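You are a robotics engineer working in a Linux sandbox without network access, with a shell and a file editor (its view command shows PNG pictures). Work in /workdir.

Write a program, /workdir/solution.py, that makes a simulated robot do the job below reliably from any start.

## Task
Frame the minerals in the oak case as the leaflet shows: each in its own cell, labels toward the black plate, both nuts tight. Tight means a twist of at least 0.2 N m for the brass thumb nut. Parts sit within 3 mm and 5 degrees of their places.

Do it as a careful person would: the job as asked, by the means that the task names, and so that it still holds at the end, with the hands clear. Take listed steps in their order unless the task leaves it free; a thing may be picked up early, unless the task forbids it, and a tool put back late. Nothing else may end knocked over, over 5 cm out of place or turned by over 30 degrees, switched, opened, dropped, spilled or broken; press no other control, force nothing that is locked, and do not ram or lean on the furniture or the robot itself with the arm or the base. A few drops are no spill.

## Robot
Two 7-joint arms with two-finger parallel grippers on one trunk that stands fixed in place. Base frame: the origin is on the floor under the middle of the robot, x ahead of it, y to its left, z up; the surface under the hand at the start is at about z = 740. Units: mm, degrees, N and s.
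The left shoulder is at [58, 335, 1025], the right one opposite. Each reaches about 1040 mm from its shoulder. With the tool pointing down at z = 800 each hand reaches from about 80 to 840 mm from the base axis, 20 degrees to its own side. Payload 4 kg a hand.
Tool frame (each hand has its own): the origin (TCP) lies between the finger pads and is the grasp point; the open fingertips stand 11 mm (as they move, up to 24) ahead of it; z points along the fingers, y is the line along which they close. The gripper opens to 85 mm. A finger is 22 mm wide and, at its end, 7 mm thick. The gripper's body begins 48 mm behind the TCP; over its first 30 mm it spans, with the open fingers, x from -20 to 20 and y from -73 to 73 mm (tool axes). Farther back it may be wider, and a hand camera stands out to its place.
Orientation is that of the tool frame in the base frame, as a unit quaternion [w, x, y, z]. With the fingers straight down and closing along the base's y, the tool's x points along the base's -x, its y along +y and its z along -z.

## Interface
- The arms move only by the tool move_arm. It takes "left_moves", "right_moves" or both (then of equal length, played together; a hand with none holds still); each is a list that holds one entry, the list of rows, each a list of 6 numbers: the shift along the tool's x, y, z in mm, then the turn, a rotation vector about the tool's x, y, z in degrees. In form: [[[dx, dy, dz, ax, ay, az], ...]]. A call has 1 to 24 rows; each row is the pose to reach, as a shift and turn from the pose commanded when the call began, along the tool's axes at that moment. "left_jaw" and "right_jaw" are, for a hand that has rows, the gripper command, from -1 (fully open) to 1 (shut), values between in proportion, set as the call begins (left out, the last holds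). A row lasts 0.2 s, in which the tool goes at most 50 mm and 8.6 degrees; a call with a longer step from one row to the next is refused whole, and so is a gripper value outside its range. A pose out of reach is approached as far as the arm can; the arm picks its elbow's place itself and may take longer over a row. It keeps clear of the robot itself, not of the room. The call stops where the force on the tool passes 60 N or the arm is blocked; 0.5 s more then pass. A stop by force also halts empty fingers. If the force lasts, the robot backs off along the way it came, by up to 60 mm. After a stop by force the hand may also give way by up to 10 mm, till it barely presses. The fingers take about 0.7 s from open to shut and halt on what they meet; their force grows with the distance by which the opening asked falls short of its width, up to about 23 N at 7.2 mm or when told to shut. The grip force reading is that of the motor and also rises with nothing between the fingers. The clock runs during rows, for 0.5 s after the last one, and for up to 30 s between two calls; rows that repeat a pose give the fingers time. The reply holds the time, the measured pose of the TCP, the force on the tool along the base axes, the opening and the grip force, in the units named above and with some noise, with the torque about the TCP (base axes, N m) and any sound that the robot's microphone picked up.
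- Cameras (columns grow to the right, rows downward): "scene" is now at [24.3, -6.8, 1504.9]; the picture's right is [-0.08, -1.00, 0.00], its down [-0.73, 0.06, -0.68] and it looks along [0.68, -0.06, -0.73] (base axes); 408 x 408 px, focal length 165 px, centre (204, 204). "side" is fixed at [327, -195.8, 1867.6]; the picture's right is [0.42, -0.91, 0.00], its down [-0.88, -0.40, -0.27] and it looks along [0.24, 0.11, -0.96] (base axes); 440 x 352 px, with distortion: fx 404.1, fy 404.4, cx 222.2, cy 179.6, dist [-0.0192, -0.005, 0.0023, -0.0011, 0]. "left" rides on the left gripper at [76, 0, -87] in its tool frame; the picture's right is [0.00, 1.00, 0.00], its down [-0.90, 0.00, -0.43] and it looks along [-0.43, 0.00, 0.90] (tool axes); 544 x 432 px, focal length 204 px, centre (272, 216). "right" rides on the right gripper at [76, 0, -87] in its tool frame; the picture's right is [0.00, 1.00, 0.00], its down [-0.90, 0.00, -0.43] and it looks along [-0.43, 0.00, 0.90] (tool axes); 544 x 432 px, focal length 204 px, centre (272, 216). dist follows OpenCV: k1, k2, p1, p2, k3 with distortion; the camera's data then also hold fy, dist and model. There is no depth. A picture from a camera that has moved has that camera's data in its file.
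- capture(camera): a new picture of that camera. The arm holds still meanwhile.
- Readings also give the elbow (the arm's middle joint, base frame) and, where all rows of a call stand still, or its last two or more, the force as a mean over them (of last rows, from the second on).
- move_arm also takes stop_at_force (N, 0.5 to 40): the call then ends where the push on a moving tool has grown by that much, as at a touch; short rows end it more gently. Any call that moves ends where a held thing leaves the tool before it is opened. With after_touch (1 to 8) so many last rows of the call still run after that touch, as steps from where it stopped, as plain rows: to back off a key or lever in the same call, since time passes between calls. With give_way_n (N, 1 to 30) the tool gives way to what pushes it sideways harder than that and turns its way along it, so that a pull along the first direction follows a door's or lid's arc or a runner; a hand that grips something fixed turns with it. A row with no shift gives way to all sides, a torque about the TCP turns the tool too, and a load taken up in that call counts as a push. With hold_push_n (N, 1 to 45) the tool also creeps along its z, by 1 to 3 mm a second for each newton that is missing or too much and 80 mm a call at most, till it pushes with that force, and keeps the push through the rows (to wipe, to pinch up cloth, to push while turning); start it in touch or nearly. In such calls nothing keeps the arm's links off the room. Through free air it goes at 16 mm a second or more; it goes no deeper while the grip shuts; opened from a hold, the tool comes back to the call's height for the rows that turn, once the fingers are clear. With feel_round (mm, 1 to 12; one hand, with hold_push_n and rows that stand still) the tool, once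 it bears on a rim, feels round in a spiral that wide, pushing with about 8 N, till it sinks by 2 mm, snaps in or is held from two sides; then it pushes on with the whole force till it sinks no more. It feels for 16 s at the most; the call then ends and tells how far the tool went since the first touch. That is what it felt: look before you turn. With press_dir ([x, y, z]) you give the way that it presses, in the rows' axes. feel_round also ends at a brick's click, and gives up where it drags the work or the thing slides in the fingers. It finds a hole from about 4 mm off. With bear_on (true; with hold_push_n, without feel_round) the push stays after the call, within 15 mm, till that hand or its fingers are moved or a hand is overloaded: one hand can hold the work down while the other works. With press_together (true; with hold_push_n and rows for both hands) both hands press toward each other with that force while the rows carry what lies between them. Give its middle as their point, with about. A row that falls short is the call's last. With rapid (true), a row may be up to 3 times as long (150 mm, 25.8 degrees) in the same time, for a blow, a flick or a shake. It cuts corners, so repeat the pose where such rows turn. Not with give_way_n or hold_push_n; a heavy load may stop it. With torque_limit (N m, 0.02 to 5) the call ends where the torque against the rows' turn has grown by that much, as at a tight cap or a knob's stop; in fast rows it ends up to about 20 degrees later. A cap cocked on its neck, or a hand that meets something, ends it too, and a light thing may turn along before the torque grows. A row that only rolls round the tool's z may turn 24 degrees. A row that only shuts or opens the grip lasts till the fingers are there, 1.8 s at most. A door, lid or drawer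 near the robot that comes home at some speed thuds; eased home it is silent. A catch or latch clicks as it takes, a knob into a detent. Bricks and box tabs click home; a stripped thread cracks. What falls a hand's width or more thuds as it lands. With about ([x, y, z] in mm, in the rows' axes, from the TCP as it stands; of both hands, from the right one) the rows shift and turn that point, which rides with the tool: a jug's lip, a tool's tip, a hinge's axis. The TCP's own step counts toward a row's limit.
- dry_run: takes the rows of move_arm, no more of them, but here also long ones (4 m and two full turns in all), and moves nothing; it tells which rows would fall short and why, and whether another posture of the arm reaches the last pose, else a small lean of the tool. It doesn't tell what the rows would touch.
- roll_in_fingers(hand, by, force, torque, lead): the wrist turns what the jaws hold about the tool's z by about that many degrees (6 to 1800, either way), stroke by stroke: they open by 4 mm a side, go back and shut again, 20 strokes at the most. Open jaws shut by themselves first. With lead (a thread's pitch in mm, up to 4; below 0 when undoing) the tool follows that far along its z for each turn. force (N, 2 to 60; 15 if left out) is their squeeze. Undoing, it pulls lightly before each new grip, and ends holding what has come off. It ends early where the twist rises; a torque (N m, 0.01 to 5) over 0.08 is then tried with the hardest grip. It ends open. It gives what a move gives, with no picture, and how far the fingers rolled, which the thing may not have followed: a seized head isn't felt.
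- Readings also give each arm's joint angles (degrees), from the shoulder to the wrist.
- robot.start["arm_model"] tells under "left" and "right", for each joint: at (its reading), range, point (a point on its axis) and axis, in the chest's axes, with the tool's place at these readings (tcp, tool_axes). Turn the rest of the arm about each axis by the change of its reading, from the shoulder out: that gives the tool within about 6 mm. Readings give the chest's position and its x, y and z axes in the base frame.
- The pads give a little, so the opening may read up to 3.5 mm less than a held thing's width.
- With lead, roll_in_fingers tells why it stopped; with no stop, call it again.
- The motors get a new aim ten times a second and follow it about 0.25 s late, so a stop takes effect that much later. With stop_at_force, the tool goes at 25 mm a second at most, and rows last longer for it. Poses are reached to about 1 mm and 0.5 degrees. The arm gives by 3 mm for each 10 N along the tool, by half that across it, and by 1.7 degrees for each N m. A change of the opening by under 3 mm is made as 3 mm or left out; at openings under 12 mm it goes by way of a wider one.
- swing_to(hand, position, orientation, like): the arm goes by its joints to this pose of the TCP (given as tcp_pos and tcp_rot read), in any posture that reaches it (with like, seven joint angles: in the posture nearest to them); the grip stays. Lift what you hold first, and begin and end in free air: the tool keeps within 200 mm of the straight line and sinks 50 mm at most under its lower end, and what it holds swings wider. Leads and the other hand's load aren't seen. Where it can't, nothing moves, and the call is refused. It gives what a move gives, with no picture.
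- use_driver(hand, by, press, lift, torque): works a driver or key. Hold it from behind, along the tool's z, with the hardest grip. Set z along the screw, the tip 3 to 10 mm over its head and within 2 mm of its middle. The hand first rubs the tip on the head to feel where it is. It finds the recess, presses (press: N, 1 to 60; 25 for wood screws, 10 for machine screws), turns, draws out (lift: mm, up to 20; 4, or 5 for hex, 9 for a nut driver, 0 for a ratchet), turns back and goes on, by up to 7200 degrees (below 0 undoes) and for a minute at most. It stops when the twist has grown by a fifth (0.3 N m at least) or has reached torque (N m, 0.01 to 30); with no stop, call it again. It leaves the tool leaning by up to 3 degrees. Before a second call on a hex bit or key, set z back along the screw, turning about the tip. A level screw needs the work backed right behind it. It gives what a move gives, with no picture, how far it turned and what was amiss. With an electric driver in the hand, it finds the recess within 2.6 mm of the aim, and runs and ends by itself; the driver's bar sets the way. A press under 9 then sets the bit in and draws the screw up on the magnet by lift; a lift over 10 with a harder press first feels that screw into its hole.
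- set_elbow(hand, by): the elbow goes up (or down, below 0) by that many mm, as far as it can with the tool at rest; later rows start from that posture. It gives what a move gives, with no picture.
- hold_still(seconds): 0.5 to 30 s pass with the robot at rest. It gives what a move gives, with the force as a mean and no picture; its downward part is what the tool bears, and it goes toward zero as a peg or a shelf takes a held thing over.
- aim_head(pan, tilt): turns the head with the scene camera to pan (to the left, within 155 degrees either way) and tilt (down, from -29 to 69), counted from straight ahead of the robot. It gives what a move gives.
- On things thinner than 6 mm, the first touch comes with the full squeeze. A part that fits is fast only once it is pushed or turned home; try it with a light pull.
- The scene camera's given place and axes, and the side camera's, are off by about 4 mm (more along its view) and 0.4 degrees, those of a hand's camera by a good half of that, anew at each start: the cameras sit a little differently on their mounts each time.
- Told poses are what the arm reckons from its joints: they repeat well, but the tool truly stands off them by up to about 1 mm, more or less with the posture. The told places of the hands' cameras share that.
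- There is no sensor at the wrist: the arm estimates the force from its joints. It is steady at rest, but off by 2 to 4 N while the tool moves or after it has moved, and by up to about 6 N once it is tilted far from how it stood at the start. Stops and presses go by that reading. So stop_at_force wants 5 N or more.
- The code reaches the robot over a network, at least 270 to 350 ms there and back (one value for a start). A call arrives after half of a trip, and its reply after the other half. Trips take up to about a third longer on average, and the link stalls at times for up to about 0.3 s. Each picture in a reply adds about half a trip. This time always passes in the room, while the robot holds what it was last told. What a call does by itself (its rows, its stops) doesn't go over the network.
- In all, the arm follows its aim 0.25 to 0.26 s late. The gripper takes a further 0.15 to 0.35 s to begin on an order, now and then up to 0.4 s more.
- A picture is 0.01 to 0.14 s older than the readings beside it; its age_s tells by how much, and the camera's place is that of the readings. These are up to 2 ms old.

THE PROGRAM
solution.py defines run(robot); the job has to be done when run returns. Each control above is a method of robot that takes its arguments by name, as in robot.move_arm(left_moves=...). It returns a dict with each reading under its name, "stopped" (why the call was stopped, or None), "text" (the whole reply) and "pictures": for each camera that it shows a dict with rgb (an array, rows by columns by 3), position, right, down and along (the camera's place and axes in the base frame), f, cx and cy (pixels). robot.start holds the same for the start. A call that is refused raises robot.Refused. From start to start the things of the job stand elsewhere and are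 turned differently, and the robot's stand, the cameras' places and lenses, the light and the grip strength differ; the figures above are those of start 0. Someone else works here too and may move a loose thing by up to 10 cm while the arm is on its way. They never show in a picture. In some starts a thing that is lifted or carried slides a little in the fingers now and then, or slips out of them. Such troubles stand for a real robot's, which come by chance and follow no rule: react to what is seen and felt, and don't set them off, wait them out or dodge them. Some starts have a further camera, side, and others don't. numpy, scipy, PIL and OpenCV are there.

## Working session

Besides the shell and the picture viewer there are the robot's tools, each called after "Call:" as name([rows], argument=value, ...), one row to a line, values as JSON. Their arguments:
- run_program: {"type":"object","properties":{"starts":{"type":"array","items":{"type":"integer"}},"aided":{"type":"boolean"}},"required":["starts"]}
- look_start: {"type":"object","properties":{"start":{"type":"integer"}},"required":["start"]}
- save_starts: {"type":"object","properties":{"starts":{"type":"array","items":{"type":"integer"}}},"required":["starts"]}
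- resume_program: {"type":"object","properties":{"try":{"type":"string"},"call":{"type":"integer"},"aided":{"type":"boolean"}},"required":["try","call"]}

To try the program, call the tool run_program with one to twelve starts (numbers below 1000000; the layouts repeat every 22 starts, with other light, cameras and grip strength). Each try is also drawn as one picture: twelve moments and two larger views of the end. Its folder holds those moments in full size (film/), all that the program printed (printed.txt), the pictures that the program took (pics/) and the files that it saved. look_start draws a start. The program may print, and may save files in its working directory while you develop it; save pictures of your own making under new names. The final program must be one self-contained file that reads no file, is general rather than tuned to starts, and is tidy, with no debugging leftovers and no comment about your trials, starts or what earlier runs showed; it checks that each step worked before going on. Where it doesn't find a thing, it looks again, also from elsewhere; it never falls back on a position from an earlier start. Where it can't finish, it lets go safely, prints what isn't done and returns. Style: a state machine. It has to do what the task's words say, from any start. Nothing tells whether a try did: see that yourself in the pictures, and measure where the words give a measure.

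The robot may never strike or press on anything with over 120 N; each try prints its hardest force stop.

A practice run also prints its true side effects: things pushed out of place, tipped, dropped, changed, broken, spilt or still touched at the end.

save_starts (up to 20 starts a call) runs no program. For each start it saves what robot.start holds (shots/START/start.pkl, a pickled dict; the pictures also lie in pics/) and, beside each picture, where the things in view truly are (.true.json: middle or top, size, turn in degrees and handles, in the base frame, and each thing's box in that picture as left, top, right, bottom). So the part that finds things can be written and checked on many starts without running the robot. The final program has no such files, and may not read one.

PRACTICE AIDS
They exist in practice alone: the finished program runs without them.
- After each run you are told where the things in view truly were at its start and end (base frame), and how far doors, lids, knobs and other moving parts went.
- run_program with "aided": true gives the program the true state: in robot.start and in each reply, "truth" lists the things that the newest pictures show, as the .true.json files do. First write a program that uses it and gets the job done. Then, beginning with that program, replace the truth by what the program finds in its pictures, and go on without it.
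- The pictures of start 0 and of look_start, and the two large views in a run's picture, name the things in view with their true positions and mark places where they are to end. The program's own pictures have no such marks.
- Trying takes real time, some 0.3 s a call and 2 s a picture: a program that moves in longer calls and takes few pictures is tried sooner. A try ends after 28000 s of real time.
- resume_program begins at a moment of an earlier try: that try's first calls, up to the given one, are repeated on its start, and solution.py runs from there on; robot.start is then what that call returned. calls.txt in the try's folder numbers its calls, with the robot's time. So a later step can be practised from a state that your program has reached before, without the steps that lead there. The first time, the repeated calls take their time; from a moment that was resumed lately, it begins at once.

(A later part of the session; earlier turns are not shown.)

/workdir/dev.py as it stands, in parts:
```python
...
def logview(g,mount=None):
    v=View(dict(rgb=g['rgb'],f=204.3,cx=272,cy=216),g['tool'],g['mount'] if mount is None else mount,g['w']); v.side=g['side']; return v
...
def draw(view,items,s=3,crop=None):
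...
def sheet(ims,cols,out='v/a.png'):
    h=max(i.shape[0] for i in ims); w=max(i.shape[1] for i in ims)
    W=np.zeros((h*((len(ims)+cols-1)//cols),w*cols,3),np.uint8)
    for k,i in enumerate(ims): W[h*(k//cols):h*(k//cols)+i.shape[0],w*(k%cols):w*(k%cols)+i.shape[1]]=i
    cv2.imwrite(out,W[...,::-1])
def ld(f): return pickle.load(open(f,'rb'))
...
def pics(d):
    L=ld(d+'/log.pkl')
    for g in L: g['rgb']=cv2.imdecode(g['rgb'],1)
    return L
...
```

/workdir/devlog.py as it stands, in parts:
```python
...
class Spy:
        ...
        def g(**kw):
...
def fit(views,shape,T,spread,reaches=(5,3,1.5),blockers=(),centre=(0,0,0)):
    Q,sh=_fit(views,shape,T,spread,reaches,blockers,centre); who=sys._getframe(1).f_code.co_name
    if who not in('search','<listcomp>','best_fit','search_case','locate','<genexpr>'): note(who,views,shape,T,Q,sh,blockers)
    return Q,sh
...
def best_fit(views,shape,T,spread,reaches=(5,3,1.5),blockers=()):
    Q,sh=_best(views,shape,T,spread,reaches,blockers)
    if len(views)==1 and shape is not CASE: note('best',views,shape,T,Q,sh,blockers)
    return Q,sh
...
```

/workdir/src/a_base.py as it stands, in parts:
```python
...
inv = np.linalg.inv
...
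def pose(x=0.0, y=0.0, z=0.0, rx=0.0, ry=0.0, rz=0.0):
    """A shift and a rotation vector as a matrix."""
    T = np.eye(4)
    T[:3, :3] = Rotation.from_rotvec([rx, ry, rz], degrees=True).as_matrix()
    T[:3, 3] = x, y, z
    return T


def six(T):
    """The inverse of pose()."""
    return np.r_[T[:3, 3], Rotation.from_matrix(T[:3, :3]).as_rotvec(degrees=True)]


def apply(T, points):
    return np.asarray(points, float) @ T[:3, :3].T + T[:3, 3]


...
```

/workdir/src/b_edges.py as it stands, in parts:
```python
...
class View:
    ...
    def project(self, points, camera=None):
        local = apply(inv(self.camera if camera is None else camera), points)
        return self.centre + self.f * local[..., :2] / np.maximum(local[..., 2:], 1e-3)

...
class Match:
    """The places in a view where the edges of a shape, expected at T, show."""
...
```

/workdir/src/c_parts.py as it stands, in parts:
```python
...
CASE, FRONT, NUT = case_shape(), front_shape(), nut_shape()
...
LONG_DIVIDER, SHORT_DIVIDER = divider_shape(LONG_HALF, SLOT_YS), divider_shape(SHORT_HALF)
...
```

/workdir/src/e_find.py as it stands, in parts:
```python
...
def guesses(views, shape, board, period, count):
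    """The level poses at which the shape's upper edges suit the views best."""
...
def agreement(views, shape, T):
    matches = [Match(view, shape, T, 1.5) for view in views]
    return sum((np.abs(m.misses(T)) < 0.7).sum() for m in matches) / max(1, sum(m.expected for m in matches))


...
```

Call:
run_program(starts=[200,201,202,203,204,205,206,207,208,209,210,211], aided=true)

```text
start 200: the program ran to its end; ended at 1156 s after 317 calls; force stops 0; side effects: none; picture: runs/043_start200/film.png
truly, at the start (base frame, mm): oak specimen case middle [641.0, 111.0, 784.0], turned -81.0 degrees; long divider middle [764.0, 131.0, 760.0], turned -81.0 degrees; short divider middle [793.0, 297.0, 760.0], turned -81.0 degrees; short divider middle [818.0, 139.0, 760.0], turned -81.0 degrees; short divider middle [843.0, -19.0, 760.0], turned -81.0 degrees; amethyst specimen middle [601.0, 511.0, 767.0], turned -78.0 degrees; pyrite specimen middle [541.0, 323.0, 766.0], turned -85.0 degrees; malachite specimen middle [701.0, 438.0, 766.0], turned -79.0 degrees; rose quartz specimen middle [514.0, 497.0, 767.0], turned -76.0 degrees; jasper specimen middle [628.0, 337.0, 766.0], turned -83.0 degrees; lapis specimen middle [715.0, 351.0, 766.0], turned -77.0 degrees; calcite specimen middle [527.0, 410.0, 767.0], turned -86.0 degrees; obsidian specimen middle [614.0, 424.0, 767.0], turned -80.0 degrees; glazed oak front middle [754.0, -220.0, 756.0], turned 9.0 degrees; brass thumb nut middle [640.0, -107.0, 756.0], turned -81.0 degrees; brass thumb nut middle [714.0, -95.0, 756.0], turned -81.0 degrees
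truly, at the end (base frame, mm): oak specimen case middle [641.0, 111.0, 784.0], turned -81.0 degrees; long divider middle [641.0, 111.0, 766.0], turned -81.0 degrees; short divider middle [793.0, 297.0, 760.0], turned -81.0 degrees; short divider middle [641.0, 112.0, 766.0], turned 9.0 degrees; short divider middle [650.0, 50.0, 766.0], turned 9.0 degrees; amethyst specimen middle [601.0, 511.0, 767.0], turned -78.0 degrees; pyrite specimen middle [541.0, 323.0, 766.0], turned -85.0 degrees; malachite specimen middle [701.0, 438.0, 766.0], turned -79.0 degrees; rose quartz specimen middle [514.0, 497.0, 767.0], turned -76.0 degrees; jasper specimen middle [628.0, 337.0, 766.0], turned -83.0 degrees; lapis specimen middle [715.0, 351.0, 766.0], turned -77.0 degrees; calcite specimen middle [527.0, 410.0, 767.0], turned -86.0 degrees; obsidian specimen middle [614.0, 424.0, 767.0], turned -80.0 degrees; glazed oak front middle [754.0, -220.0, 756.0], turned 9.0 degrees; brass thumb nut middle [640.0, -107.0, 756.0], turned -81.0 degrees; brass thumb nut middle [714.0, -95.0, 756.0], turned -81.0 degrees
Stopped: can't find a way to take the short divider
Not done: short divider, amethyst, pyrite, malachite, rose quartz, jasper, lapis, calcite, obsidian, glazed front, thumb nut, thumb nut
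VERDICT BAD short divider 61mm 0deg, amethyst 308mm 3deg, pyrite 217mm -4deg, malachite 354mm 2deg
calls 316, pictures 114, 2035 s real, tries [1, 2, 1, 2, 0, 0, 0, 0, 0, 0, 0, 0, 0, 0, 0] surveys 8

start 201: the program ran to its end; ended at 3294 s after 983 calls; force stops 0; side effects: none; picture: runs/043_start201/film.png
truly, at the start (base frame, mm): oak specimen case middle [560.0, -52.0, 784.0], turned -86.0 degrees; long divider middle [685.0, -42.0, 760.0], turned -86.0 degrees; short divider middle [727.0, 122.0, 760.0], turned -86.0 degrees; short divider middle [740.0, -38.0, 760.0], turned -86.0 degrees; short divider middle [752.0, -197.0, 760.0], turned -86.0 degrees; amethyst specimen middle [552.0, 350.0, 767.0], turned -83.0 degrees; pyrite specimen middle [478.0, 168.0, 766.0], turned -90.0 degrees; malachite specimen middle [647.0, 269.0, 766.0], turned -84.0 degrees; rose quartz specimen middle [465.0, 343.0, 767.0], turned -81.0 degrees; jasper specimen middle [566.0, 175.0, 766.0], turned -88.0 degrees; lapis specimen middle [654.0, 181.0, 766.0], turned -82.0 degrees; calcite specimen middle [471.0, 256.0, 767.0], turned -91.0 degrees; obsidian specimen middle [559.0, 262.0, 767.0], turned -85.0 degrees; glazed oak front middle [647.0, -391.0, 756.0], turned 4.0 degrees; brass thumb nut middle [542.0, -269.0, 756.0], turned -86.0 degrees; brass thumb nut middle [617.0, -263.0, 756.0], turned -86.0 degrees
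truly, at the end (base frame, mm): oak specimen case middle [559.0, -51.0, 784.0], turned -86.0 degrees; long divider middle [559.0, -51.0, 766.0], turned -86.0 degrees; short divider middle [555.0, 11.0, 766.0], turned -176.0 degrees; short divider middle [560.0, -51.0, 766.0], turned 4.0 degrees; short divider middle [563.0, -113.0, 766.0], turned -176.0 degrees; amethyst specimen middle [585.0, 44.0, 773.0], turned -85.0 degrees; pyrite specimen middle [588.0, -17.0, 772.0], turned -86.0 degrees; malachite specimen middle [593.0, -80.0, 772.0], turned -87.0 degrees; rose quartz specimen middle [597.0, -142.0, 773.0], turned -86.0 degrees; jasper specimen middle [523.0, 40.0, 772.0], turned -86.0 degrees; lapis specimen middle [526.0, -22.0, 772.0], turned -86.0 degrees; calcite specimen middle [531.0, -84.0, 773.0], turned -86.0 degrees; obsidian specimen middle [533.0, -145.0, 773.0], turned -86.0 degrees; glazed oak front middle [558.0, -51.0, 802.0], turned 94.0 degrees; brass thumb nut middle [550.0, 85.0, 816.0], turned -96.0 degrees; brass thumb nut middle [568.0, -187.0, 816.0], turned -101.0 degrees
The long divider slipped out of the fingers.
The short divider slipped out of the fingers.
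The rose quartz slipped out of the fingers.
The calcite slipped out of the fingers.
The calcite slipped out of the fingers.
The glazed front slipped out of the fingers.
The case is filled and closed, and both nuts are tight.
VERDICT OK
calls 982, pictures 277, 4653 s real, tries [2, 1, 1, 3, 1, 2, 1, 2, 1, 1, 5, 1, 3, 1, 1] surveys 14

start 202: the program ran to its end; ended at 4143 s after 930 calls; force stops 0; side effects: none; picture: runs/043_start202/film.png
truly, at the start (base frame, mm): oak specimen case middle [546.0, -133.0, 784.0], turned -91.0 degrees; long divider middle [671.0, -135.0, 760.0], turned -91.0 degrees; short divider middle [729.0, 24.0, 760.0], turned -91.0 degrees; short divider middle [726.0, -136.0, 760.0], turned -91.0 degrees; short divider middle [723.0, -296.0, 760.0], turned -91.0 degrees; amethyst specimen middle [576.0, 267.0, 767.0], turned -88.0 degrees; pyrite specimen middle [485.0, 93.0, 766.0], turned -95.0 degrees; malachite specimen middle [662.0, 178.0, 766.0], turned -89.0 degrees; rose quartz specimen middle [488.0, 269.0, 767.0], turned -86.0 degrees; jasper specimen middle [573.0, 91.0, 766.0], turned -93.0 degrees; lapis specimen middle [661.0, 90.0, 766.0], turned -87.0 degrees; calcite specimen middle [486.0, 181.0, 767.0], turned -96.0 degrees; obsidian specimen middle [574.0, 179.0, 767.0], turned -90.0 degrees; glazed oak front middle [600.0, -479.0, 756.0], turned -1.0 degrees; brass thumb nut middle [507.0, -348.0, 756.0], turned -91.0 degrees; brass thumb nut middle [582.0, -349.0, 756.0], turned -91.0 degrees
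truly, at the end (base frame, mm): oak specimen case middle [545.0, -133.0, 784.0], turned -91.0 degrees; long divider middle [628.0, -78.0, 760.0], turned -92.0 degrees; short divider middle [729.0, 24.0, 760.0], turned -91.0 degrees; short divider middle [726.0, -136.0, 760.0], turned -91.0 degrees; short divider middle [723.0, -296.0, 760.0], turned -91.0 degrees; amethyst specimen middle [576.0, 267.0, 767.0], turned -88.0 degrees; pyrite specimen middle [485.0, 93.0, 766.0], turned -95.0 degrees; malachite specimen middle [662.0, 178.0, 766.0], turned -89.0 degrees; rose quartz specimen middle [488.0, 269.0, 767.0], turned -86.0 degrees; jasper specimen middle [573.0, 91.0, 766.0], turned -93.0 degrees; lapis specimen middle [661.0, 90.0, 766.0], turned -87.0 degrees; calcite specimen middle [486.0, 181.0, 767.0], turned -96.0 degrees; obsidian specimen middle [574.0, 179.0, 767.0], turned -90.0 degrees; glazed oak front middle [600.0, -479.0, 756.0], turned -1.0 degrees; brass thumb nut middle [507.0, -348.0, 756.0], turned -91.0 degrees; brass thumb nut middle [582.0, -349.0, 756.0], turned -91.0 degrees
The long divider slipped out of the fingers.
Stopped: the long divider won't go in
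Not done: long divider, short divider, short divider, short divider, amethyst, pyrite, malachite, rose quartz, jasper, lapis, calcite, obsidian, glazed front, thumb nut, thumb nut
VERDICT BAD long divider 100mm -1deg, short divider 191mm -90deg, short divider 181mm -90deg, short divider 191mm -90deg
calls 929, pictures 350, 5646 s real, tries [17, 0, 0, 0, 0, 0, 0, 0, 0, 0, 0, 0, 0, 0, 0] surveys 17

start 203: the program ran to its end; ended at 1967 s after 553 calls; force stops 0; side effects: none; picture: runs/043_start203/film.png
truly, at the start (base frame, mm): oak specimen case middle [536.0, -76.0, 784.0], turned -94.0 degrees; long divider middle [661.0, -85.0, 760.0], turned -94.0 degrees; short divider middle [727.0, 71.0, 760.0], turned -94.0 degrees; short divider middle [716.0, -89.0, 760.0], turned -94.0 degrees; short divider middle [704.0, -249.0, 760.0], turned -94.0 degrees; amethyst specimen middle [588.0, 322.0, 767.0], turned -91.0 degrees; pyrite specimen middle [487.0, 153.0, 766.0], turned -98.0 degrees; malachite specimen middle [669.0, 228.0, 766.0], turned -92.0 degrees; rose quartz specimen middle [500.0, 329.0, 767.0], turned -89.0 degrees; jasper specimen middle [575.0, 147.0, 766.0], turned -96.0 degrees; lapis specimen middle [663.0, 140.0, 766.0], turned -90.0 degrees; calcite specimen middle [494.0, 241.0, 767.0], turned -99.0 degrees; obsidian specimen middle [582.0, 234.0, 767.0], turned -93.0 degrees; glazed oak front middle [571.0, -424.0, 756.0], turned -4.0 degrees; brass thumb nut middle [486.0, -288.0, 756.0], turned -94.0 degrees; brass thumb nut middle [560.0, -293.0, 756.0], turned -94.0 degrees
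truly, at the end (base frame, mm): oak specimen case middle [539.0, -77.0, 784.0], turned -95.0 degrees; long divider middle [538.0, -77.0, 766.0], turned -95.0 degrees; short divider middle [543.0, -16.0, 766.0], turned -5.0 degrees; short divider middle [538.0, -77.0, 766.0], turned -5.0 degrees; short divider middle [533.0, -139.0, 766.0], turned 175.0 degrees; amethyst specimen middle [577.0, 13.0, 773.0], turned -94.0 degrees; pyrite specimen middle [509.0, 4.0, 789.0], turned -16.0 degrees; malachite specimen middle [669.0, 228.0, 766.0], turned -92.0 degrees; rose quartz specimen middle [500.0, 329.0, 767.0], turned -89.0 degrees; jasper specimen middle [575.0, 147.0, 766.0], turned -96.0 degrees; lapis specimen middle [663.0, 140.0, 766.0], turned -90.0 degrees; calcite specimen middle [494.0, 241.0, 767.0], turned -99.0 degrees; obsidian specimen middle [582.0, 234.0, 767.0], turned -93.0 degrees; glazed oak front middle [571.0, -424.0, 756.0], turned -4.0 degrees; brass thumb nut middle [486.0, -288.0, 756.0], turned -94.0 degrees; brass thumb nut middle [560.0, -293.0, 756.0], turned -94.0 degrees
The short divider slipped out of the fingers.
The short divider slipped out of the fingers.
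The pyrite slipped out of the fingers.
The pyrite slipped out of the fingers.
Stopped: can't find a way to take the pyrite
Not done: pyrite, malachite, rose quartz, jasper, lapis, calcite, obsidian, glazed front, thumb nut, thumb nut
VERDICT BAD pyrite 83mm 79deg, malachite 354mm 3deg, rose quartz 505mm 6deg, jasper 142mm -1deg
calls 552, pictures 191, 3158 s real, tries [1, 1, 2, 3, 1, 6, 0, 0, 0, 0, 0, 0, 0, 0, 0] surveys 10

start 204: the program ran to its end; ended at 2298 s after 724 calls; force stops 0; side effects: none; picture: runs/043_start204/film.png
truly, at the start (base frame, mm): oak specimen case middle [575.0, -107.0, 784.0], turned -92.0 degrees; long divider middle [700.0, -112.0, 760.0], turned -92.0 degrees; short divider middle [761.0, 46.0, 760.0], turned -92.0 degrees; short divider middle [755.0, -113.0, 760.0], turned -92.0 degrees; short divider middle [749.0, -273.0, 760.0], turned -92.0 degrees; amethyst specimen middle [613.0, 293.0, 767.0], turned -89.0 degrees; pyrite specimen middle [519.0, 120.0, 766.0], turned -96.0 degrees; malachite specimen middle [698.0, 202.0, 766.0], turned -90.0 degrees; rose quartz specimen middle [525.0, 296.0, 767.0], turned -87.0 degrees; jasper specimen middle [606.0, 117.0, 766.0], turned -94.0 degrees; lapis specimen middle [694.0, 114.0, 766.0], turned -88.0 degrees; calcite specimen middle [522.0, 208.0, 767.0], turned -97.0 degrees; obsidian specimen middle [610.0, 205.0, 767.0], turned -91.0 degrees; glazed oak front middle [623.0, -454.0, 756.0], turned -2.0 degrees; brass thumb nut middle [533.0, -321.0, 756.0], turned -92.0 degrees; brass thumb nut middle [608.0, -323.0, 756.0], turned -92.0 degrees
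truly, at the end (base frame, mm): oak specimen case middle [575.0, -107.0, 784.0], turned -92.0 degrees; long divider middle [576.0, -107.0, 766.0], turned -92.0 degrees; short divider middle [578.0, -46.0, 766.0], turned -2.0 degrees; short divider middle [576.0, -107.0, 766.0], turned 178.0 degrees; short divider middle [573.0, -169.0, 766.0], turned 178.0 degrees; amethyst specimen middle [610.0, -17.0, 773.0], turned -91.0 degrees; pyrite specimen middle [608.0, -79.0, 772.0], turned -92.0 degrees; malachite specimen middle [605.0, -139.0, 772.0], turned -92.0 degrees; rose quartz specimen middle [603.0, -202.0, 773.0], turned -92.0 degrees; jasper specimen middle [548.0, -13.0, 772.0], turned -92.0 degrees; lapis specimen middle [546.0, -75.0, 772.0], turned -92.0 degrees; calcite specimen middle [543.0, -137.0, 773.0], turned -90.0 degrees; obsidian specimen middle [541.0, -199.0, 773.0], turned -92.0 degrees; glazed oak front middle [575.0, -107.0, 802.0], turned 88.0 degrees; brass thumb nut middle [581.0, 29.0, 816.0], turned -108.0 degrees; brass thumb nut middle [570.0, -243.0, 816.0], turned -108.0 degrees
The long divider slipped out of the fingers.
The pyrite slipped out of the fingers.
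The malachite slipped out of the fingers.
The jasper slipped out of the fingers.
The obsidian slipped out of the fingers.
The case is filled and closed, and both nuts are tight.
VERDICT OK
calls 723, pictures 194, 3502 s real, tries [2, 1, 1, 1, 1, 2, 3, 2, 3, 1, 1, 2, 1, 1, 1] surveys 8

start 205: the program ran to its end; ended at 1771 s after 493 calls; force stops 0; side effects: none; picture: runs/043_start205/film.png
truly, at the start (base frame, mm): oak specimen case middle [556.0, -62.0, 784.0], turned -86.0 degrees; long divider middle [681.0, -53.0, 760.0], turned -86.0 degrees; short divider middle [724.0, 110.0, 760.0], turned -86.0 degrees; short divider middle [736.0, -49.0, 760.0], turned -86.0 degrees; short divider middle [748.0, -209.0, 760.0], turned -86.0 degrees; amethyst specimen middle [550.0, 339.0, 767.0], turned -83.0 degrees; pyrite specimen middle [475.0, 158.0, 766.0], turned -90.0 degrees; malachite specimen middle [644.0, 258.0, 766.0], turned -84.0 degrees; rose quartz specimen middle [462.0, 333.0, 767.0], turned -81.0 degrees; jasper specimen middle [563.0, 164.0, 766.0], turned -88.0 degrees; lapis specimen middle [651.0, 170.0, 766.0], turned -82.0 degrees; calcite specimen middle [469.0, 245.0, 767.0], turned -91.0 degrees; obsidian specimen middle [557.0, 252.0, 767.0], turned -85.0 degrees; glazed oak front middle [641.0, -402.0, 756.0], turned 4.0 degrees; brass thumb nut middle [537.0, -279.0, 756.0], turned -86.0 degrees; brass thumb nut middle [612.0, -274.0, 756.0], turned -86.0 degrees
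truly, at the end (base frame, mm): oak specimen case middle [556.0, -62.0, 784.0], turned -86.0 degrees; long divider middle [556.0, -63.0, 766.0], turned -86.0 degrees; short divider middle [552.0, -1.0, 766.0], turned 4.0 degrees; short divider middle [557.0, -63.0, 766.0], turned 4.0 degrees; short divider middle [561.0, -124.0, 766.0], turned -176.0 degrees; amethyst specimen middle [581.0, 33.0, 773.0], turned -86.0 degrees; pyrite specimen middle [559.0, -12.0, 794.0], turned -46.0 degrees; malachite specimen middle [644.0, 258.0, 766.0], turned -84.0 degrees; rose quartz specimen middle [462.0, 333.0, 767.0], turned -81.0 degrees; jasper specimen middle [563.0, 164.0, 766.0], turned -88.0 degrees; lapis specimen middle [651.0, 170.0, 766.0], turned -82.0 degrees; calcite specimen middle [469.0, 245.0, 767.0], turned -91.0 degrees; obsidian specimen middle [557.0, 252.0, 767.0], turned -85.0 degrees; glazed oak front middle [641.0, -402.0, 756.0], turned 4.0 degrees; brass thumb nut middle [537.0, -279.0, 756.0], turned -86.0 degrees; brass thumb nut middle [612.0, -274.0, 756.0], turned -86.0 degrees
The short divider slipped out of the fingers.
The pyrite slipped out of the fingers.
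Stopped: can't find a way to take the pyrite
Not done: pyrite, malachite, rose quartz, jasper, lapis, calcite, obsidian, glazed front, thumb nut, thumb nut
VERDICT BAD pyrite 38mm 40deg, malachite 353mm 2deg, rose quartz 503mm 5deg, jasper 143mm -2deg
calls 491, pictures 162, 2970 s real, tries [1, 1, 3, 1, 1, 5, 0, 0, 0, 0, 0, 0, 0, 0, 0] surveys 7

start 206: the program ran to its end; ended at 2670 s after 874 calls; force stops 0; side effects: none; picture: runs/043_start206/film.png
truly, at the start (base frame, mm): oak specimen case middle [603.0, -32.0, 784.0], turned -103.0 degrees; long divider middle [725.0, -60.0, 760.0], turned -103.0 degrees; short divider middle [815.0, 83.0, 760.0], turned -103.0 degrees; short divider middle [778.0, -73.0, 760.0], turned -103.0 degrees; short divider middle [742.0, -229.0, 760.0], turned -103.0 degrees; amethyst specimen middle [717.0, 353.0, 767.0], turned -100.0 degrees; pyrite specimen middle [591.0, 202.0, 766.0], turned -107.0 degrees; malachite specimen middle [782.0, 248.0, 766.0], turned -101.0 degrees; rose quartz specimen middle [631.0, 373.0, 767.0], turned -98.0 degrees; jasper specimen middle [677.0, 182.0, 766.0], turned -105.0 degrees; lapis specimen middle [762.0, 162.0, 766.0], turned -99.0 degrees; calcite specimen middle [611.0, 288.0, 767.0], turned -108.0 degrees; obsidian specimen middle [697.0, 268.0, 767.0], turned -102.0 degrees; glazed oak front middle [583.0, -381.0, 756.0], turned -13.0 degrees; brass thumb nut middle [520.0, -233.0, 756.0], turned -103.0 degrees; brass thumb nut middle [593.0, -250.0, 756.0], turned -103.0 degrees
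truly, at the end (base frame, mm): oak specimen case middle [601.0, -32.0, 784.0], turned -104.0 degrees; long divider middle [601.0, -32.0, 766.0], turned -104.0 degrees; short divider middle [616.0, 28.0, 766.0], turned 166.0 degrees; short divider middle [602.0, -32.0, 766.0], turned 166.0 degrees; short divider middle [587.0, -92.0, 766.0], turned 166.0 degrees; amethyst specimen middle [653.0, 51.0, 773.0], turned -104.0 degrees; pyrite specimen middle [639.0, -9.0, 772.0], turned -104.0 degrees; malachite specimen middle [624.0, -70.0, 772.0], turned -104.0 degrees; rose quartz specimen middle [609.0, -130.0, 773.0], turned -104.0 degrees; jasper specimen middle [594.0, 65.0, 772.0], turned -102.0 degrees; lapis specimen middle [578.0, 5.0, 772.0], turned -103.0 degrees; calcite specimen middle [563.0, -55.0, 773.0], turned -104.0 degrees; obsidian specimen middle [549.0, -115.0, 773.0], turned -103.0 degrees; glazed oak front middle [601.0, -31.0, 802.0], turned 77.0 degrees; brass thumb nut middle [633.0, 101.0, 816.0], turned 54.0 degrees; brass thumb nut middle [601.0, -142.0, 805.0], turned 26.0 degrees
The short divider slipped out of the fingers.
The amethyst slipped out of the fingers.
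The obsidian slipped out of the fingers.
The obsidian slipped out of the fingers.
The thumb nut slipped out of the fingers.
The thumb nut slipped out of the fingers.
Stopped: can't find a way to take the thumb nut
Not done: thumb nut
VERDICT BAD thumb nut 41mm -0deg
calls 873, pictures 255, 3821 s real, tries [1, 2, 1, 1, 4, 1, 1, 1, 1, 1, 1, 3, 1, 4, 5] surveys 12

start 207: the program ran to its end; ended at 1753 s after 505 calls; force stops 0; side effects: none; picture: runs/043_start207/film.png
truly, at the start (base frame, mm): oak specimen case middle [606.0, -47.0, 784.0], turned -92.0 degrees; long divider middle [731.0, -51.0, 760.0], turned -92.0 degrees; short divider middle [790.0, 107.0, 760.0], turned -92.0 degrees; short divider middle [786.0, -53.0, 760.0], turned -92.0 degrees; short divider middle [781.0, -213.0, 760.0], turned -92.0 degrees; amethyst specimen middle [641.0, 353.0, 767.0], turned -89.0 degrees; pyrite specimen middle [547.0, 179.0, 766.0], turned -96.0 degrees; malachite specimen middle [726.0, 262.0, 766.0], turned -90.0 degrees; rose quartz specimen middle [553.0, 355.0, 767.0], turned -87.0 degrees; jasper specimen middle [635.0, 177.0, 766.0], turned -94.0 degrees; lapis specimen middle [723.0, 174.0, 766.0], turned -88.0 degrees; calcite specimen middle [550.0, 267.0, 767.0], turned -97.0 degrees; obsidian specimen middle [638.0, 265.0, 767.0], turned -91.0 degrees; glazed oak front middle [655.0, -394.0, 756.0], turned -2.0 degrees; brass thumb nut middle [564.0, -261.0, 756.0], turned -92.0 degrees; brass thumb nut middle [639.0, -264.0, 756.0], turned -92.0 degrees
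truly, at the end (base frame, mm): oak specimen case middle [602.0, 132.0, 810.0], turned -120.0 degrees; long divider middle [603.0, 135.0, 792.0], turned -120.0 degrees; short divider middle [633.0, 188.0, 803.0], turned -30.0 degrees; short divider middle [603.0, 135.0, 792.0], turned 150.0 degrees; short divider middle [573.0, 82.0, 781.0], turned 150.0 degrees; amethyst specimen middle [675.0, 196.0, 816.0], turned -120.0 degrees; pyrite specimen middle [576.0, 99.0, 812.0], turned 12.0 degrees; malachite specimen middle [726.0, 262.0, 766.0], turned -90.0 degrees; rose quartz specimen middle [553.0, 355.0, 767.0], turned -87.0 degrees; jasper specimen middle [635.0, 177.0, 766.0], turned -94.0 degrees; lapis specimen middle [725.0, 175.0, 766.0], turned -87.0 degrees; calcite specimen middle [550.0, 267.0, 767.0], turned -97.0 degrees; obsidian specimen middle [638.0, 265.0, 767.0], turned -91.0 degrees; glazed oak front middle [655.0, -394.0, 756.0], turned -2.0 degrees; brass thumb nut middle [564.0, -261.0, 756.0], turned -92.0 degrees; brass thumb nut middle [639.0, -264.0, 756.0], turned -92.0 degrees
The long divider slipped out of the fingers.
The pyrite slipped out of the fingers.
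The pyrite slipped out of the fingers.
Stopped: can't find the pyrite
Not done: pyrite, malachite, rose quartz, jasper, lapis, calcite, obsidian, glazed front, thumb nut, thumb nut
VERDICT BAD long divider 5mm 0deg, short divider 16mm 0deg, short divider 26mm 0deg, short divider 37mm 0deg
calls 504, pictures 170, 2928 s real, tries [3, 1, 1, 1, 1, 3, 0, 0, 0, 0, 0, 0, 0, 0, 0] surveys 9

start 208: the program ran to its end; ended at 1612 s after 454 calls; force stops 0; side effects: none; picture: runs/043_start208/film.png
truly, at the start (base frame, mm): oak specimen case middle [580.0, 38.0, 784.0], turned -83.0 degrees; long divider middle [704.0, 54.0, 760.0], turned -83.0 degrees; short divider middle [738.0, 220.0, 760.0], turned -83.0 degrees; short divider middle [758.0, 61.0, 760.0], turned -83.0 degrees; short divider middle [779.0, -98.0, 760.0], turned -83.0 degrees; amethyst specimen middle [551.0, 439.0, 767.0], turned -80.0 degrees; pyrite specimen middle [487.0, 253.0, 766.0], turned -87.0 degrees; malachite specimen middle [650.0, 363.0, 766.0], turned -81.0 degrees; rose quartz specimen middle [464.0, 427.0, 767.0], turned -78.0 degrees; jasper specimen middle [574.0, 264.0, 766.0], turned -85.0 degrees; lapis specimen middle [661.0, 275.0, 766.0], turned -79.0 degrees; calcite specimen middle [475.0, 340.0, 767.0], turned -88.0 degrees; obsidian specimen middle [563.0, 351.0, 767.0], turned -82.0 degrees; glazed oak front middle [684.0, -297.0, 756.0], turned 7.0 degrees; brass thumb nut middle [573.0, -180.0, 756.0], turned -83.0 degrees; brass thumb nut middle [647.0, -170.0, 756.0], turned -83.0 degrees
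truly, at the end (base frame, mm): oak specimen case middle [580.0, 38.0, 784.0], turned -83.0 degrees; long divider middle [580.0, 38.0, 766.0], turned -83.0 degrees; short divider middle [571.0, 99.0, 766.0], turned 7.0 degrees; short divider middle [580.0, 38.0, 766.0], turned 7.0 degrees; short divider middle [587.0, -23.0, 766.0], turned 7.0 degrees; amethyst specimen middle [599.0, 135.0, 773.0], turned -83.0 degrees; pyrite specimen middle [598.0, 220.0, 767.0], turned 101.0 degrees; malachite specimen middle [650.0, 363.0, 766.0], turned -81.0 degrees; rose quartz specimen middle [464.0, 427.0, 767.0], turned -78.0 degrees; jasper specimen middle [574.0, 266.0, 766.0], turned -84.0 degrees; lapis specimen middle [661.0, 275.0, 766.0], turned -79.0 degrees; calcite specimen middle [475.0, 340.0, 767.0], turned -88.0 degrees; obsidian specimen middle [563.0, 351.0, 767.0], turned -82.0 degrees; glazed oak front middle [684.0, -297.0, 756.0], turned 7.0 degrees; brass thumb nut middle [573.0, -180.0, 756.0], turned -83.0 degrees; brass thumb nut middle [647.0, -170.0, 756.0], turned -83.0 degrees
The short divider slipped out of the fingers.
The pyrite slipped out of the fingers.
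Stopped: can't find a way to take the pyrite
Not done: pyrite, malachite, rose quartz, jasper, lapis, calcite, obsidian, glazed front, thumb nut, thumb nut
VERDICT BAD pyrite 149mm -176deg, malachite 354mm 2deg, rose quartz 503mm 5deg, jasper 144mm -1deg
calls 453, pictures 157, 2764 s real, tries [1, 1, 1, 3, 1, 5, 0, 0, 0, 0, 0, 0, 0, 0, 0] surveys 7

start 209: the program ran to its end; ended at 1734 s after 628 calls; force stops 0; side effects: none; picture: runs/043_start209/film.png
truly, at the start (base frame, mm): oak specimen case middle [562.0, -65.0, 784.0], turned -83.0 degrees; long divider middle [686.0, -50.0, 760.0], turned -83.0 degrees; short divider middle [721.0, 116.0, 760.0], turned -83.0 degrees; short divider middle [741.0, -43.0, 760.0], turned -83.0 degrees; short divider middle [761.0, -201.0, 760.0], turned -83.0 degrees; amethyst specimen middle [535.0, 335.0, 767.0], turned -80.0 degrees; pyrite specimen middle [470.0, 150.0, 766.0], turned -87.0 degrees; malachite specimen middle [633.0, 259.0, 766.0], turned -81.0 degrees; rose quartz specimen middle [447.0, 324.0, 767.0], turned -78.0 degrees; jasper specimen middle [557.0, 161.0, 766.0], turned -85.0 degrees; lapis specimen middle [644.0, 172.0, 766.0], turned -79.0 degrees; calcite specimen middle [459.0, 237.0, 767.0], turned -88.0 degrees; obsidian specimen middle [546.0, 248.0, 767.0], turned -82.0 degrees; glazed oak front middle [666.0, -400.0, 756.0], turned 7.0 degrees; brass thumb nut middle [555.0, -283.0, 756.0], turned -83.0 degrees; brass thumb nut middle [629.0, -274.0, 756.0], turned -83.0 degrees
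truly, at the end (base frame, mm): oak specimen case middle [562.0, -65.0, 784.0], turned -83.0 degrees; long divider middle [563.0, -65.0, 766.0], turned -83.0 degrees; short divider middle [555.0, -4.0, 766.0], turned 7.0 degrees; short divider middle [562.0, -66.0, 766.0], turned 7.0 degrees; short divider middle [570.0, -127.0, 766.0], turned -173.0 degrees; amethyst specimen middle [582.0, 30.0, 773.0], turned -82.0 degrees; pyrite specimen middle [590.0, -32.0, 772.0], turned -82.0 degrees; malachite specimen middle [596.0, -93.0, 772.0], turned -83.0 degrees; rose quartz specimen middle [605.0, -154.0, 773.0], turned -83.0 degrees; jasper specimen middle [521.0, 23.0, 772.0], turned -82.0 degrees; lapis specimen middle [529.0, -39.0, 772.0], turned -82.0 degrees; calcite specimen middle [537.0, -100.0, 773.0], turned -83.0 degrees; obsidian specimen middle [544.0, -162.0, 773.0], turned -82.0 degrees; glazed oak front middle [563.0, -66.0, 802.0], turned 97.0 degrees; brass thumb nut middle [533.0, 2.0, 805.0], turned 110.0 degrees; brass thumb nut middle [629.0, -274.0, 756.0], turned -83.0 degrees
The short divider slipped out of the fingers.
The rose quartz slipped out of the fingers.
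The thumb nut slipped out of the fingers.
Stopped: can't find a way to take the thumb nut
Not done: thumb nut, thumb nut
VERDICT BAD thumb nut 70mm 0deg, thumb nut 108mm 0deg
calls 627, pictures 192, 4659 s real, tries [1, 2, 1, 1, 1, 1, 1, 2, 1, 1, 1, 1, 1, 5, 0] surveys 7

start 210: the program ran to its end; ended at 2686 s after 850 calls; force stops 0; side effects: none; picture: runs/043_start210/film.png
truly, at the start (base frame, mm): oak specimen case middle [568.0, -82.0, 784.0], turned -94.0 degrees; long divider middle [693.0, -92.0, 760.0], turned -94.0 degrees; short divider middle [760.0, 64.0, 760.0], turned -94.0 degrees; short divider middle [748.0, -96.0, 760.0], turned -94.0 degrees; short divider middle [736.0, -256.0, 760.0], turned -94.0 degrees; amethyst specimen middle [621.0, 316.0, 767.0], turned -91.0 degrees; pyrite specimen middle [520.0, 147.0, 766.0], turned -98.0 degrees; malachite specimen middle [702.0, 221.0, 766.0], turned -92.0 degrees; rose quartz specimen middle [534.0, 322.0, 767.0], turned -89.0 degrees; jasper specimen middle [608.0, 140.0, 766.0], turned -96.0 degrees; lapis specimen middle [696.0, 134.0, 766.0], turned -90.0 degrees; calcite specimen middle [527.0, 235.0, 767.0], turned -99.0 degrees; obsidian specimen middle [615.0, 228.0, 767.0], turned -93.0 degrees; glazed oak front middle [602.0, -431.0, 756.0], turned -4.0 degrees; brass thumb nut middle [517.0, -294.0, 756.0], turned -94.0 degrees; brass thumb nut middle [592.0, -300.0, 756.0], turned -94.0 degrees
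truly, at the end (base frame, mm): oak specimen case middle [555.0, -82.0, 784.0], turned -96.0 degrees; long divider middle [555.0, -82.0, 766.0], turned -96.0 degrees; short divider middle [562.0, -21.0, 766.0], turned -6.0 degrees; short divider middle [555.0, -83.0, 766.0], turned -6.0 degrees; short divider middle [549.0, -144.0, 766.0], turned 174.0 degrees; amethyst specimen middle [596.0, 7.0, 773.0], turned -94.0 degrees; pyrite specimen middle [590.0, -54.0, 772.0], turned -96.0 degrees; malachite specimen middle [584.0, -116.0, 772.0], turned -96.0 degrees; rose quartz specimen middle [577.0, -178.0, 773.0], turned -96.0 degrees; jasper specimen middle [533.0, 12.0, 772.0], turned -96.0 degrees; lapis specimen middle [528.0, -48.0, 772.0], turned -95.0 degrees; calcite specimen middle [522.0, -110.0, 773.0], turned -96.0 degrees; obsidian specimen middle [516.0, -172.0, 773.0], turned -95.0 degrees; glazed oak front middle [555.0, -82.0, 802.0], turned 84.0 degrees; brass thumb nut middle [568.0, 53.0, 816.0], turned -117.0 degrees; brass thumb nut middle [542.0, -218.0, 816.0], turned -121.0 degrees
The long divider slipped out of the fingers.
The short divider slipped out of the fingers.
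The amethyst slipped out of the fingers.
The amethyst slipped out of the fingers.
The jasper slipped out of the fingers.
The calcite slipped out of the fingers.
The obsidian slipped out of the fingers.
The case is filled and closed, and both nuts are tight.
VERDICT OK
calls 849, pictures 220, 3961 s real, tries [2, 3, 1, 1, 5, 1, 1, 1, 1, 1, 2, 2, 1, 1, 1] surveys 10

start 211: the program ran to its end; ended at 588 s after 188 calls; force stops 0; side effects: none; picture: runs/043_start211/film.png
truly, at the start (base frame, mm): oak specimen case middle [593.0, -171.0, 784.0], turned -95.0 degrees; long divider middle [717.0, -182.0, 760.0], turned -95.0 degrees; short divider middle [785.0, -27.0, 760.0], turned -95.0 degrees; short divider middle [772.0, -186.0, 760.0], turned -95.0 degrees; short divider middle [759.0, -346.0, 760.0], turned -95.0 degrees; amethyst specimen middle [649.0, 226.0, 767.0], turned -92.0 degrees; pyrite specimen middle [547.0, 58.0, 766.0], turned -99.0 degrees; malachite specimen middle [729.0, 131.0, 766.0], turned -93.0 degrees; rose quartz specimen middle [561.0, 234.0, 767.0], turned -90.0 degrees; jasper specimen middle [634.0, 51.0, 766.0], turned -97.0 degrees; lapis specimen middle [722.0, 44.0, 766.0], turned -91.0 degrees; calcite specimen middle [554.0, 146.0, 767.0], turned -100.0 degrees; obsidian specimen middle [642.0, 139.0, 767.0], turned -94.0 degrees; glazed oak front middle [624.0, -520.0, 756.0], turned -5.0 degrees; brass thumb nut middle [540.0, -383.0, 756.0], turned -95.0 degrees; brass thumb nut middle [615.0, -389.0, 756.0], turned -95.0 degrees
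truly, at the end (base frame, mm): oak specimen case middle [593.0, -171.0, 784.0], turned -95.0 degrees; long divider middle [593.0, -171.0, 766.0], turned -95.0 degrees; short divider middle [785.0, -27.0, 760.0], turned -95.0 degrees; short divider middle [593.0, -172.0, 766.0], turned 175.0 degrees; short divider middle [588.0, -233.0, 766.0], turned 175.0 degrees; amethyst specimen middle [649.0, 226.0, 767.0], turned -92.0 degrees; pyrite specimen middle [547.0, 58.0, 766.0], turned -99.0 degrees; malachite specimen middle [729.0, 131.0, 766.0], turned -93.0 degrees; rose quartz specimen middle [561.0, 234.0, 767.0], turned -90.0 degrees; jasper specimen middle [634.0, 51.0, 766.0], turned -97.0 degrees; lapis specimen middle [722.0, 44.0, 766.0], turned -91.0 degrees; calcite specimen middle [554.0, 146.0, 767.0], turned -100.0 degrees; obsidian specimen middle [642.0, 139.0, 767.0], turned -94.0 degrees; glazed oak front middle [624.0, -520.0, 756.0], turned -5.0 degrees; brass thumb nut middle [540.0, -383.0, 756.0], turned -95.0 degrees; brass thumb nut middle [615.0, -389.0, 756.0], turned -95.0 degrees
Stopped: can't find the short divider
Not done: short divider, amethyst, pyrite, malachite, rose quartz, jasper, lapis, calcite, obsidian, glazed front, thumb nut, thumb nut
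VERDICT BAD short divider 63mm 0deg, amethyst 308mm 3deg, pyrite 216mm -4deg, malachite 353mm 2deg
calls 187, pictures 65, 1075 s real, tries [1, 1, 1, 0, 0, 0, 0, 0, 0, 0, 0, 0, 0, 0, 0] surveys 4
```

```bash
cd /workdir; cat > t.py <<'E'
from tjob import *
for run in ('043_start200','043_start211'):
    L=pics('runs/'+run); mounts={g['side']:g['mount'] for g in L}; V=[logview(g,mounts[g['side']]) for g in L[:8]]; s0,K=ld(f'runs/{run}/kept.pkl'); st=K[min(K)]
    print(run)
    for sc,T in guesses(V,SHORT_DIVIDER,st['board'],180,19):
        Q,sh=best_fit(V,SHORT_DIVIDER,T,(3,3,0,0,0,3)); p=apply(inv(st['area']),Q[:3,3])[:2].round()
        if abs(p[0]-180)<9: print(f'{sc:.2f}',p,f'{sh:.2f} {agreement(V,SHORT_DIVIDER.beyond,Q):.2f}',end=' | ')
    T=st['area']@pose(180,160); Q,sh=fit(V,SHORT_DIVIDER,T,(3,3,0,0,0,3)); print('\ntrue',sh,agreement(V,SHORT_DIVIDER.beyond,Q),[round(float(agreement([v],SHORT_DIVIDER,Q)),2) for v in V])
ims=[]
for v in V[:1]+V[3:]:
    u=v.project(Q[:3,3]).astype(int); ims.append(draw(v,[(Match(v,SHORT_DIVIDER,Q,1.5),Q)],3,(max(0,u[0]-80),max(0,u[1]-30),u[0]+80,u[1]+30)))
sheet(ims,2)
E
python t.py; python story.py 043_start200 043_start211 | cut -c1-400; grep -A5 "^find_parts" runs/043_start211/log.txt | grep -E "short|long"
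```

```text
043_start200
0.72 [ 181. -160.] 0.58 0.15 | 0.70 [177. 162.] 0.51 0.15 | 0.67 [179.   2.] 0.51 0.20 | 0.60 [178. 138.] 0.44 0.52 | 
true 0.5092592592592593 0.15104166666666666 [0.0, 0.0, 0.0, 0.0, 1.0, 1.0, 1.0, 0.05]
043_start211
0.89 [ 180. -160.] 0.89 0.11 | 0.85 [180.   0.] 0.78 0.14 | 0.76 [ 180. -148.] 0.80 0.49 | 0.73 [180. -22.] 0.70 0.68 | 
true 0.5810185185185185 0.09765625 [1.0, 1.0, 1.0, 1.0, 0.47, 0.07, 0.07, 0.04]
== 043_start200
survey survey survey survey <long  l FIT> OK

  <short l ASIDE w4/18 lean 45>45 to 137 -2> <short l FIT> OK
<short l FIT> OK
survey survey 
  <short l RESCUE w4/16 lean 34>30 to 138 388> recover survey seek (p91 m24/0.47 [209 -117 26] lean 94; err 228 tilt 0) survey seek (p104 m135/0.80 [210 -112 23] lean 122; err 226 tilt 0) (p109 m171/0.69 [217 -112 6] lean 21; err 227 tilt 0) 
== 043_start211
survey <long  r FIT> OK
<short r FIT> OK
<short r FIT> OK
survey survey survey 
    long divider [ 717.36 -182.59  175.1 ] 
    short divider [ 758.52 -346.75  175.2 ] 
    short divider [ 772.19 -187.09  175.06] 
    short divider None 
find_parts short divider [724s]
    short divider None 
find_parts short divider [854s]
    short divider None 
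find_parts short divider [975s]
    short divider None 
```

View /workdir/v/a.png

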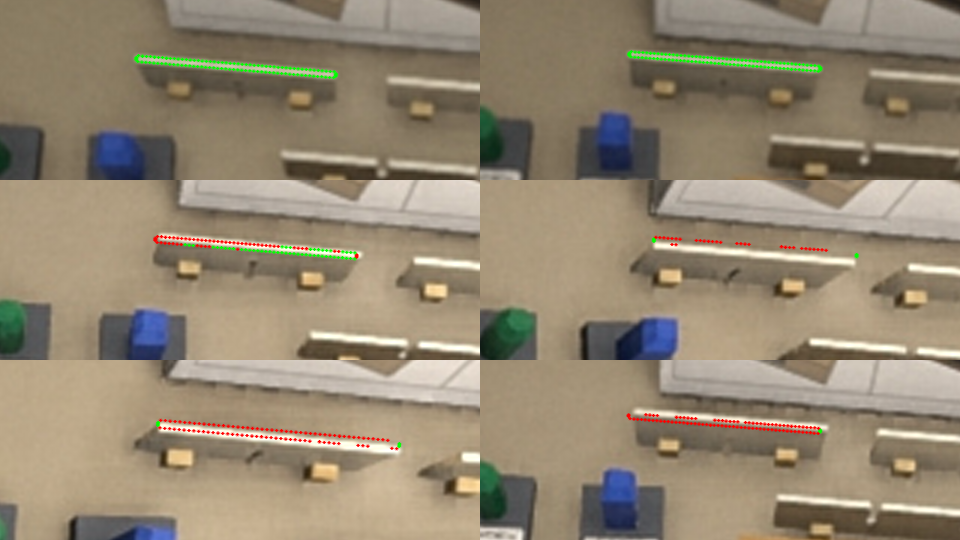

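```bash
cd /workdir && grep -E "^(survey|calib|find_parts)|  cal |^    (long|short)" runs/043_start200/log.txt | head -22 | cut -c1-120; grep "  cal " runs/043_start211/log.txt | cut -c1-120; cat > t.py <<'E'
from tjob import *
for run in ('043_start200','043_start211','043_start204'):
    L=pics('runs/'+run); mounts={g['side']:g['mount'] for g in L}; V=[logview(g,mounts[g['side']]) for g in L[:8]]; s0,K=ld(f'runs/{run}/kept.pkl'); st=K[min(K)]
    print(run,L[0]['f'],L[4]['f'])
    for v in V:
        o=[]
        for sh,T,sp in((CASE,st['area'],(3,3,3,0,0,1)),(SHORT_DIVIDER,st['area']@pose(180,160),(3,3,0,0,0,1)),(FRONT,st['area']@pose(59,-345,rz=90),(3,3,3,0,0,1))):
            Q,s=fit([v],sh,T,sp); o.append(f'{six(inv(T)@Q)[[0,1,2,5]].round(1)} {s:.2f}')
        print(' ',*o)
E
python t.py
```

```text
survey  [0s]
calibrate  [72s]
    cal [639.4  111.03 748.02   0.     0.     8.94] [-2.04 -0.77 -3.77  0.01 -0.1   0.29] 0.99
    cal [641.26 109.68 747.92   0.     0.     8.7 ] [ 0.49 -1.34  1.17 -0.26  0.04  0.04] 0.99
find_parts  [159s]
    long divider None 
    short divider None 
    short divider None 
    short divider None 
survey long divider [383s]
find_parts long divider [460s]
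    long divider None 
    short divider [867.59   5.42   8.65] 
    short divider None 
    short divider None 
survey long divider [508s]
find_parts long divider [594s]
    long divider None 
    short divider None 
    short divider None 
    short divider None 
survey long divider [644s]
    cal [ 591.88 -172.72  748.84    0.      0.     -5.01] [-1.86  0.87  2.65  0.43  0.04 -0.12] 0.99
    cal [ 592.77 -171.94  748.52    0.      0.     -4.85] [ 1.71 -2.83 -1.96  0.12  0.05 -0.11] 0.99
043_start200 204.3 204.3
  [ 0.5 -0.2  0.6 -0. ] 0.98 [ 1.   0.1  0.  -0. ] 1.00 [-0.3 -2.2 -1.  -0. ] 0.97
  [ 1.5 -0.9  0.8 -0. ] 0.99 [ 0.  0.  0. -0.] 0.00 [-0.3 -2.6 -0.3 -0.1] 1.00
  [ 1.5 -0.4  0.6 -0. ] 1.00 [ 0.  0.  0. -0.] 0.00 [ 0.  -2.4 -0.5 -0.1] 1.00
  [ 0.3 -0.5  0.1 -0. ] 0.98 [ 0.6  0.2  0.  -0.1] 1.00 [-0.6 -1.6 -0.6  0. ] 0.99
  [-1.5  2.1 -0.   0.2] 1.00 [-2.1  2.8  0.   0.2] 1.00 [ 1.9 -1.3 -1.2  0.3] 0.96
  [-2.2  1.1  0.   0.2] 0.99 [-3.2  2.1  0.   0.2] 1.00 [-1.1 -1.  -1.9  0.4] 1.00
  [-1.9  1.6  0.1  0.2] 0.99 [-2.6  2.3  0.   0.2] 1.00 [-1.4 -1.5 -2.7  0.3] 1.00
  [-0.6  1.9  0.8  0.2] 0.98 [0.1 3.3 0.  0.2] 1.00 [ 2.3 -1.9  0.3  0.2] 0.96
043_start211 204.3 204.3
  [ 0.   0.  -0.3 -0. ] 0.99 [-0.   0.1  0.   0. ] 1.00 [-0.4 -1.2 -0.8  0. ] 0.97
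  [-0.1 -0.  -0.3 -0. ] 0.98 [-0.2 -0.5  0.  -0. ] 1.00 [-0.3 -1.1 -1.2 -0. ] 0.98
  [-0.   0.2 -0.4  0. ] 0.99 [-0.  -0.3  0.  -0. ] 1.00 [-0.1 -0.6 -0.3 -0. ] 0.94
  [-0.2 -0.2  0.1  0. ] 0.99 [-0.2  0.1  0.  -0. ] 1.00 [-0.7 -1.2 -0.5 -0. ] 0.98
  [-1.  -1.5  0.5 -0.4] 0.99 [ 1.4 -2.8  0.  -0.5] 1.00 [-0.  0.  0. -0.] 0.00
  [-3.8 -1.1 -2.  -0.5] 1.00 [-4.   0.1  0.  -0.5] 1.00 [-0.  0.  0. -0.] 0.00
  [-2.9 -0.8 -1.1 -0.4] 1.00 [-2.2 -0.9  0.  -0.4] 1.00 [-0.  0.  0. -0.] 0.00
  [-0.8 -3.   2.  -0.4] 0.98 [ 3.3 -3.9  0.  -0.3] 0.97 [-2.9  2.2  2.3 -0.7] 0.99
043_start204 204.3 204.3
  [ 0.1 -0.2 -0.  -0. ] 1.00 [ 0.1 -0.   0.  -0. ] 1.00 [-0.5 -1.1  0.1 -0. ] 0.96
  [-0.5  0.5 -0.8 -0. ] 0.99 [-1.  -0.1  0.   0.1] 1.00 [ 0.2 -0.5 -1.1 -0. ] 0.98
  [-0.4 -0.3 -0.6 -0. ] 0.99 [-0.6 -1.1  0.  -0. ] 1.00 [-0.5 -0.2 -0.3 -0. ] 0.98
  [0.1 0.4 0.2 0. ] 0.98 [0.3 0.1 0.  0.1] 1.00 [ 0.3 -1.1  0.1 -0.1] 1.00
  [-0.3  1.   0.  -0. ] 0.99 [-0.1  0.9  0.   0.1] 1.00 [ 0.3 -0.7 -0.6  0. ] 1.00
  [-0.3  1.2 -0.3 -0.1] 1.00 [-0.1  1.2  0.   0.1] 1.00 [0. 0. 0. 0.] 0.00
  [-0.4  1.1 -0.1 -0.1] 0.99 [-0.   1.1  0.  -0.1] 1.00 [0. 0. 0. 0.] 0.00
  [-0.2  1.2  0.1 -0.1] 0.99 [ 0.2  1.4  0.  -0.2] 1.00 [ 0.8 -0.6 -0.6 -0.1] 0.96
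```

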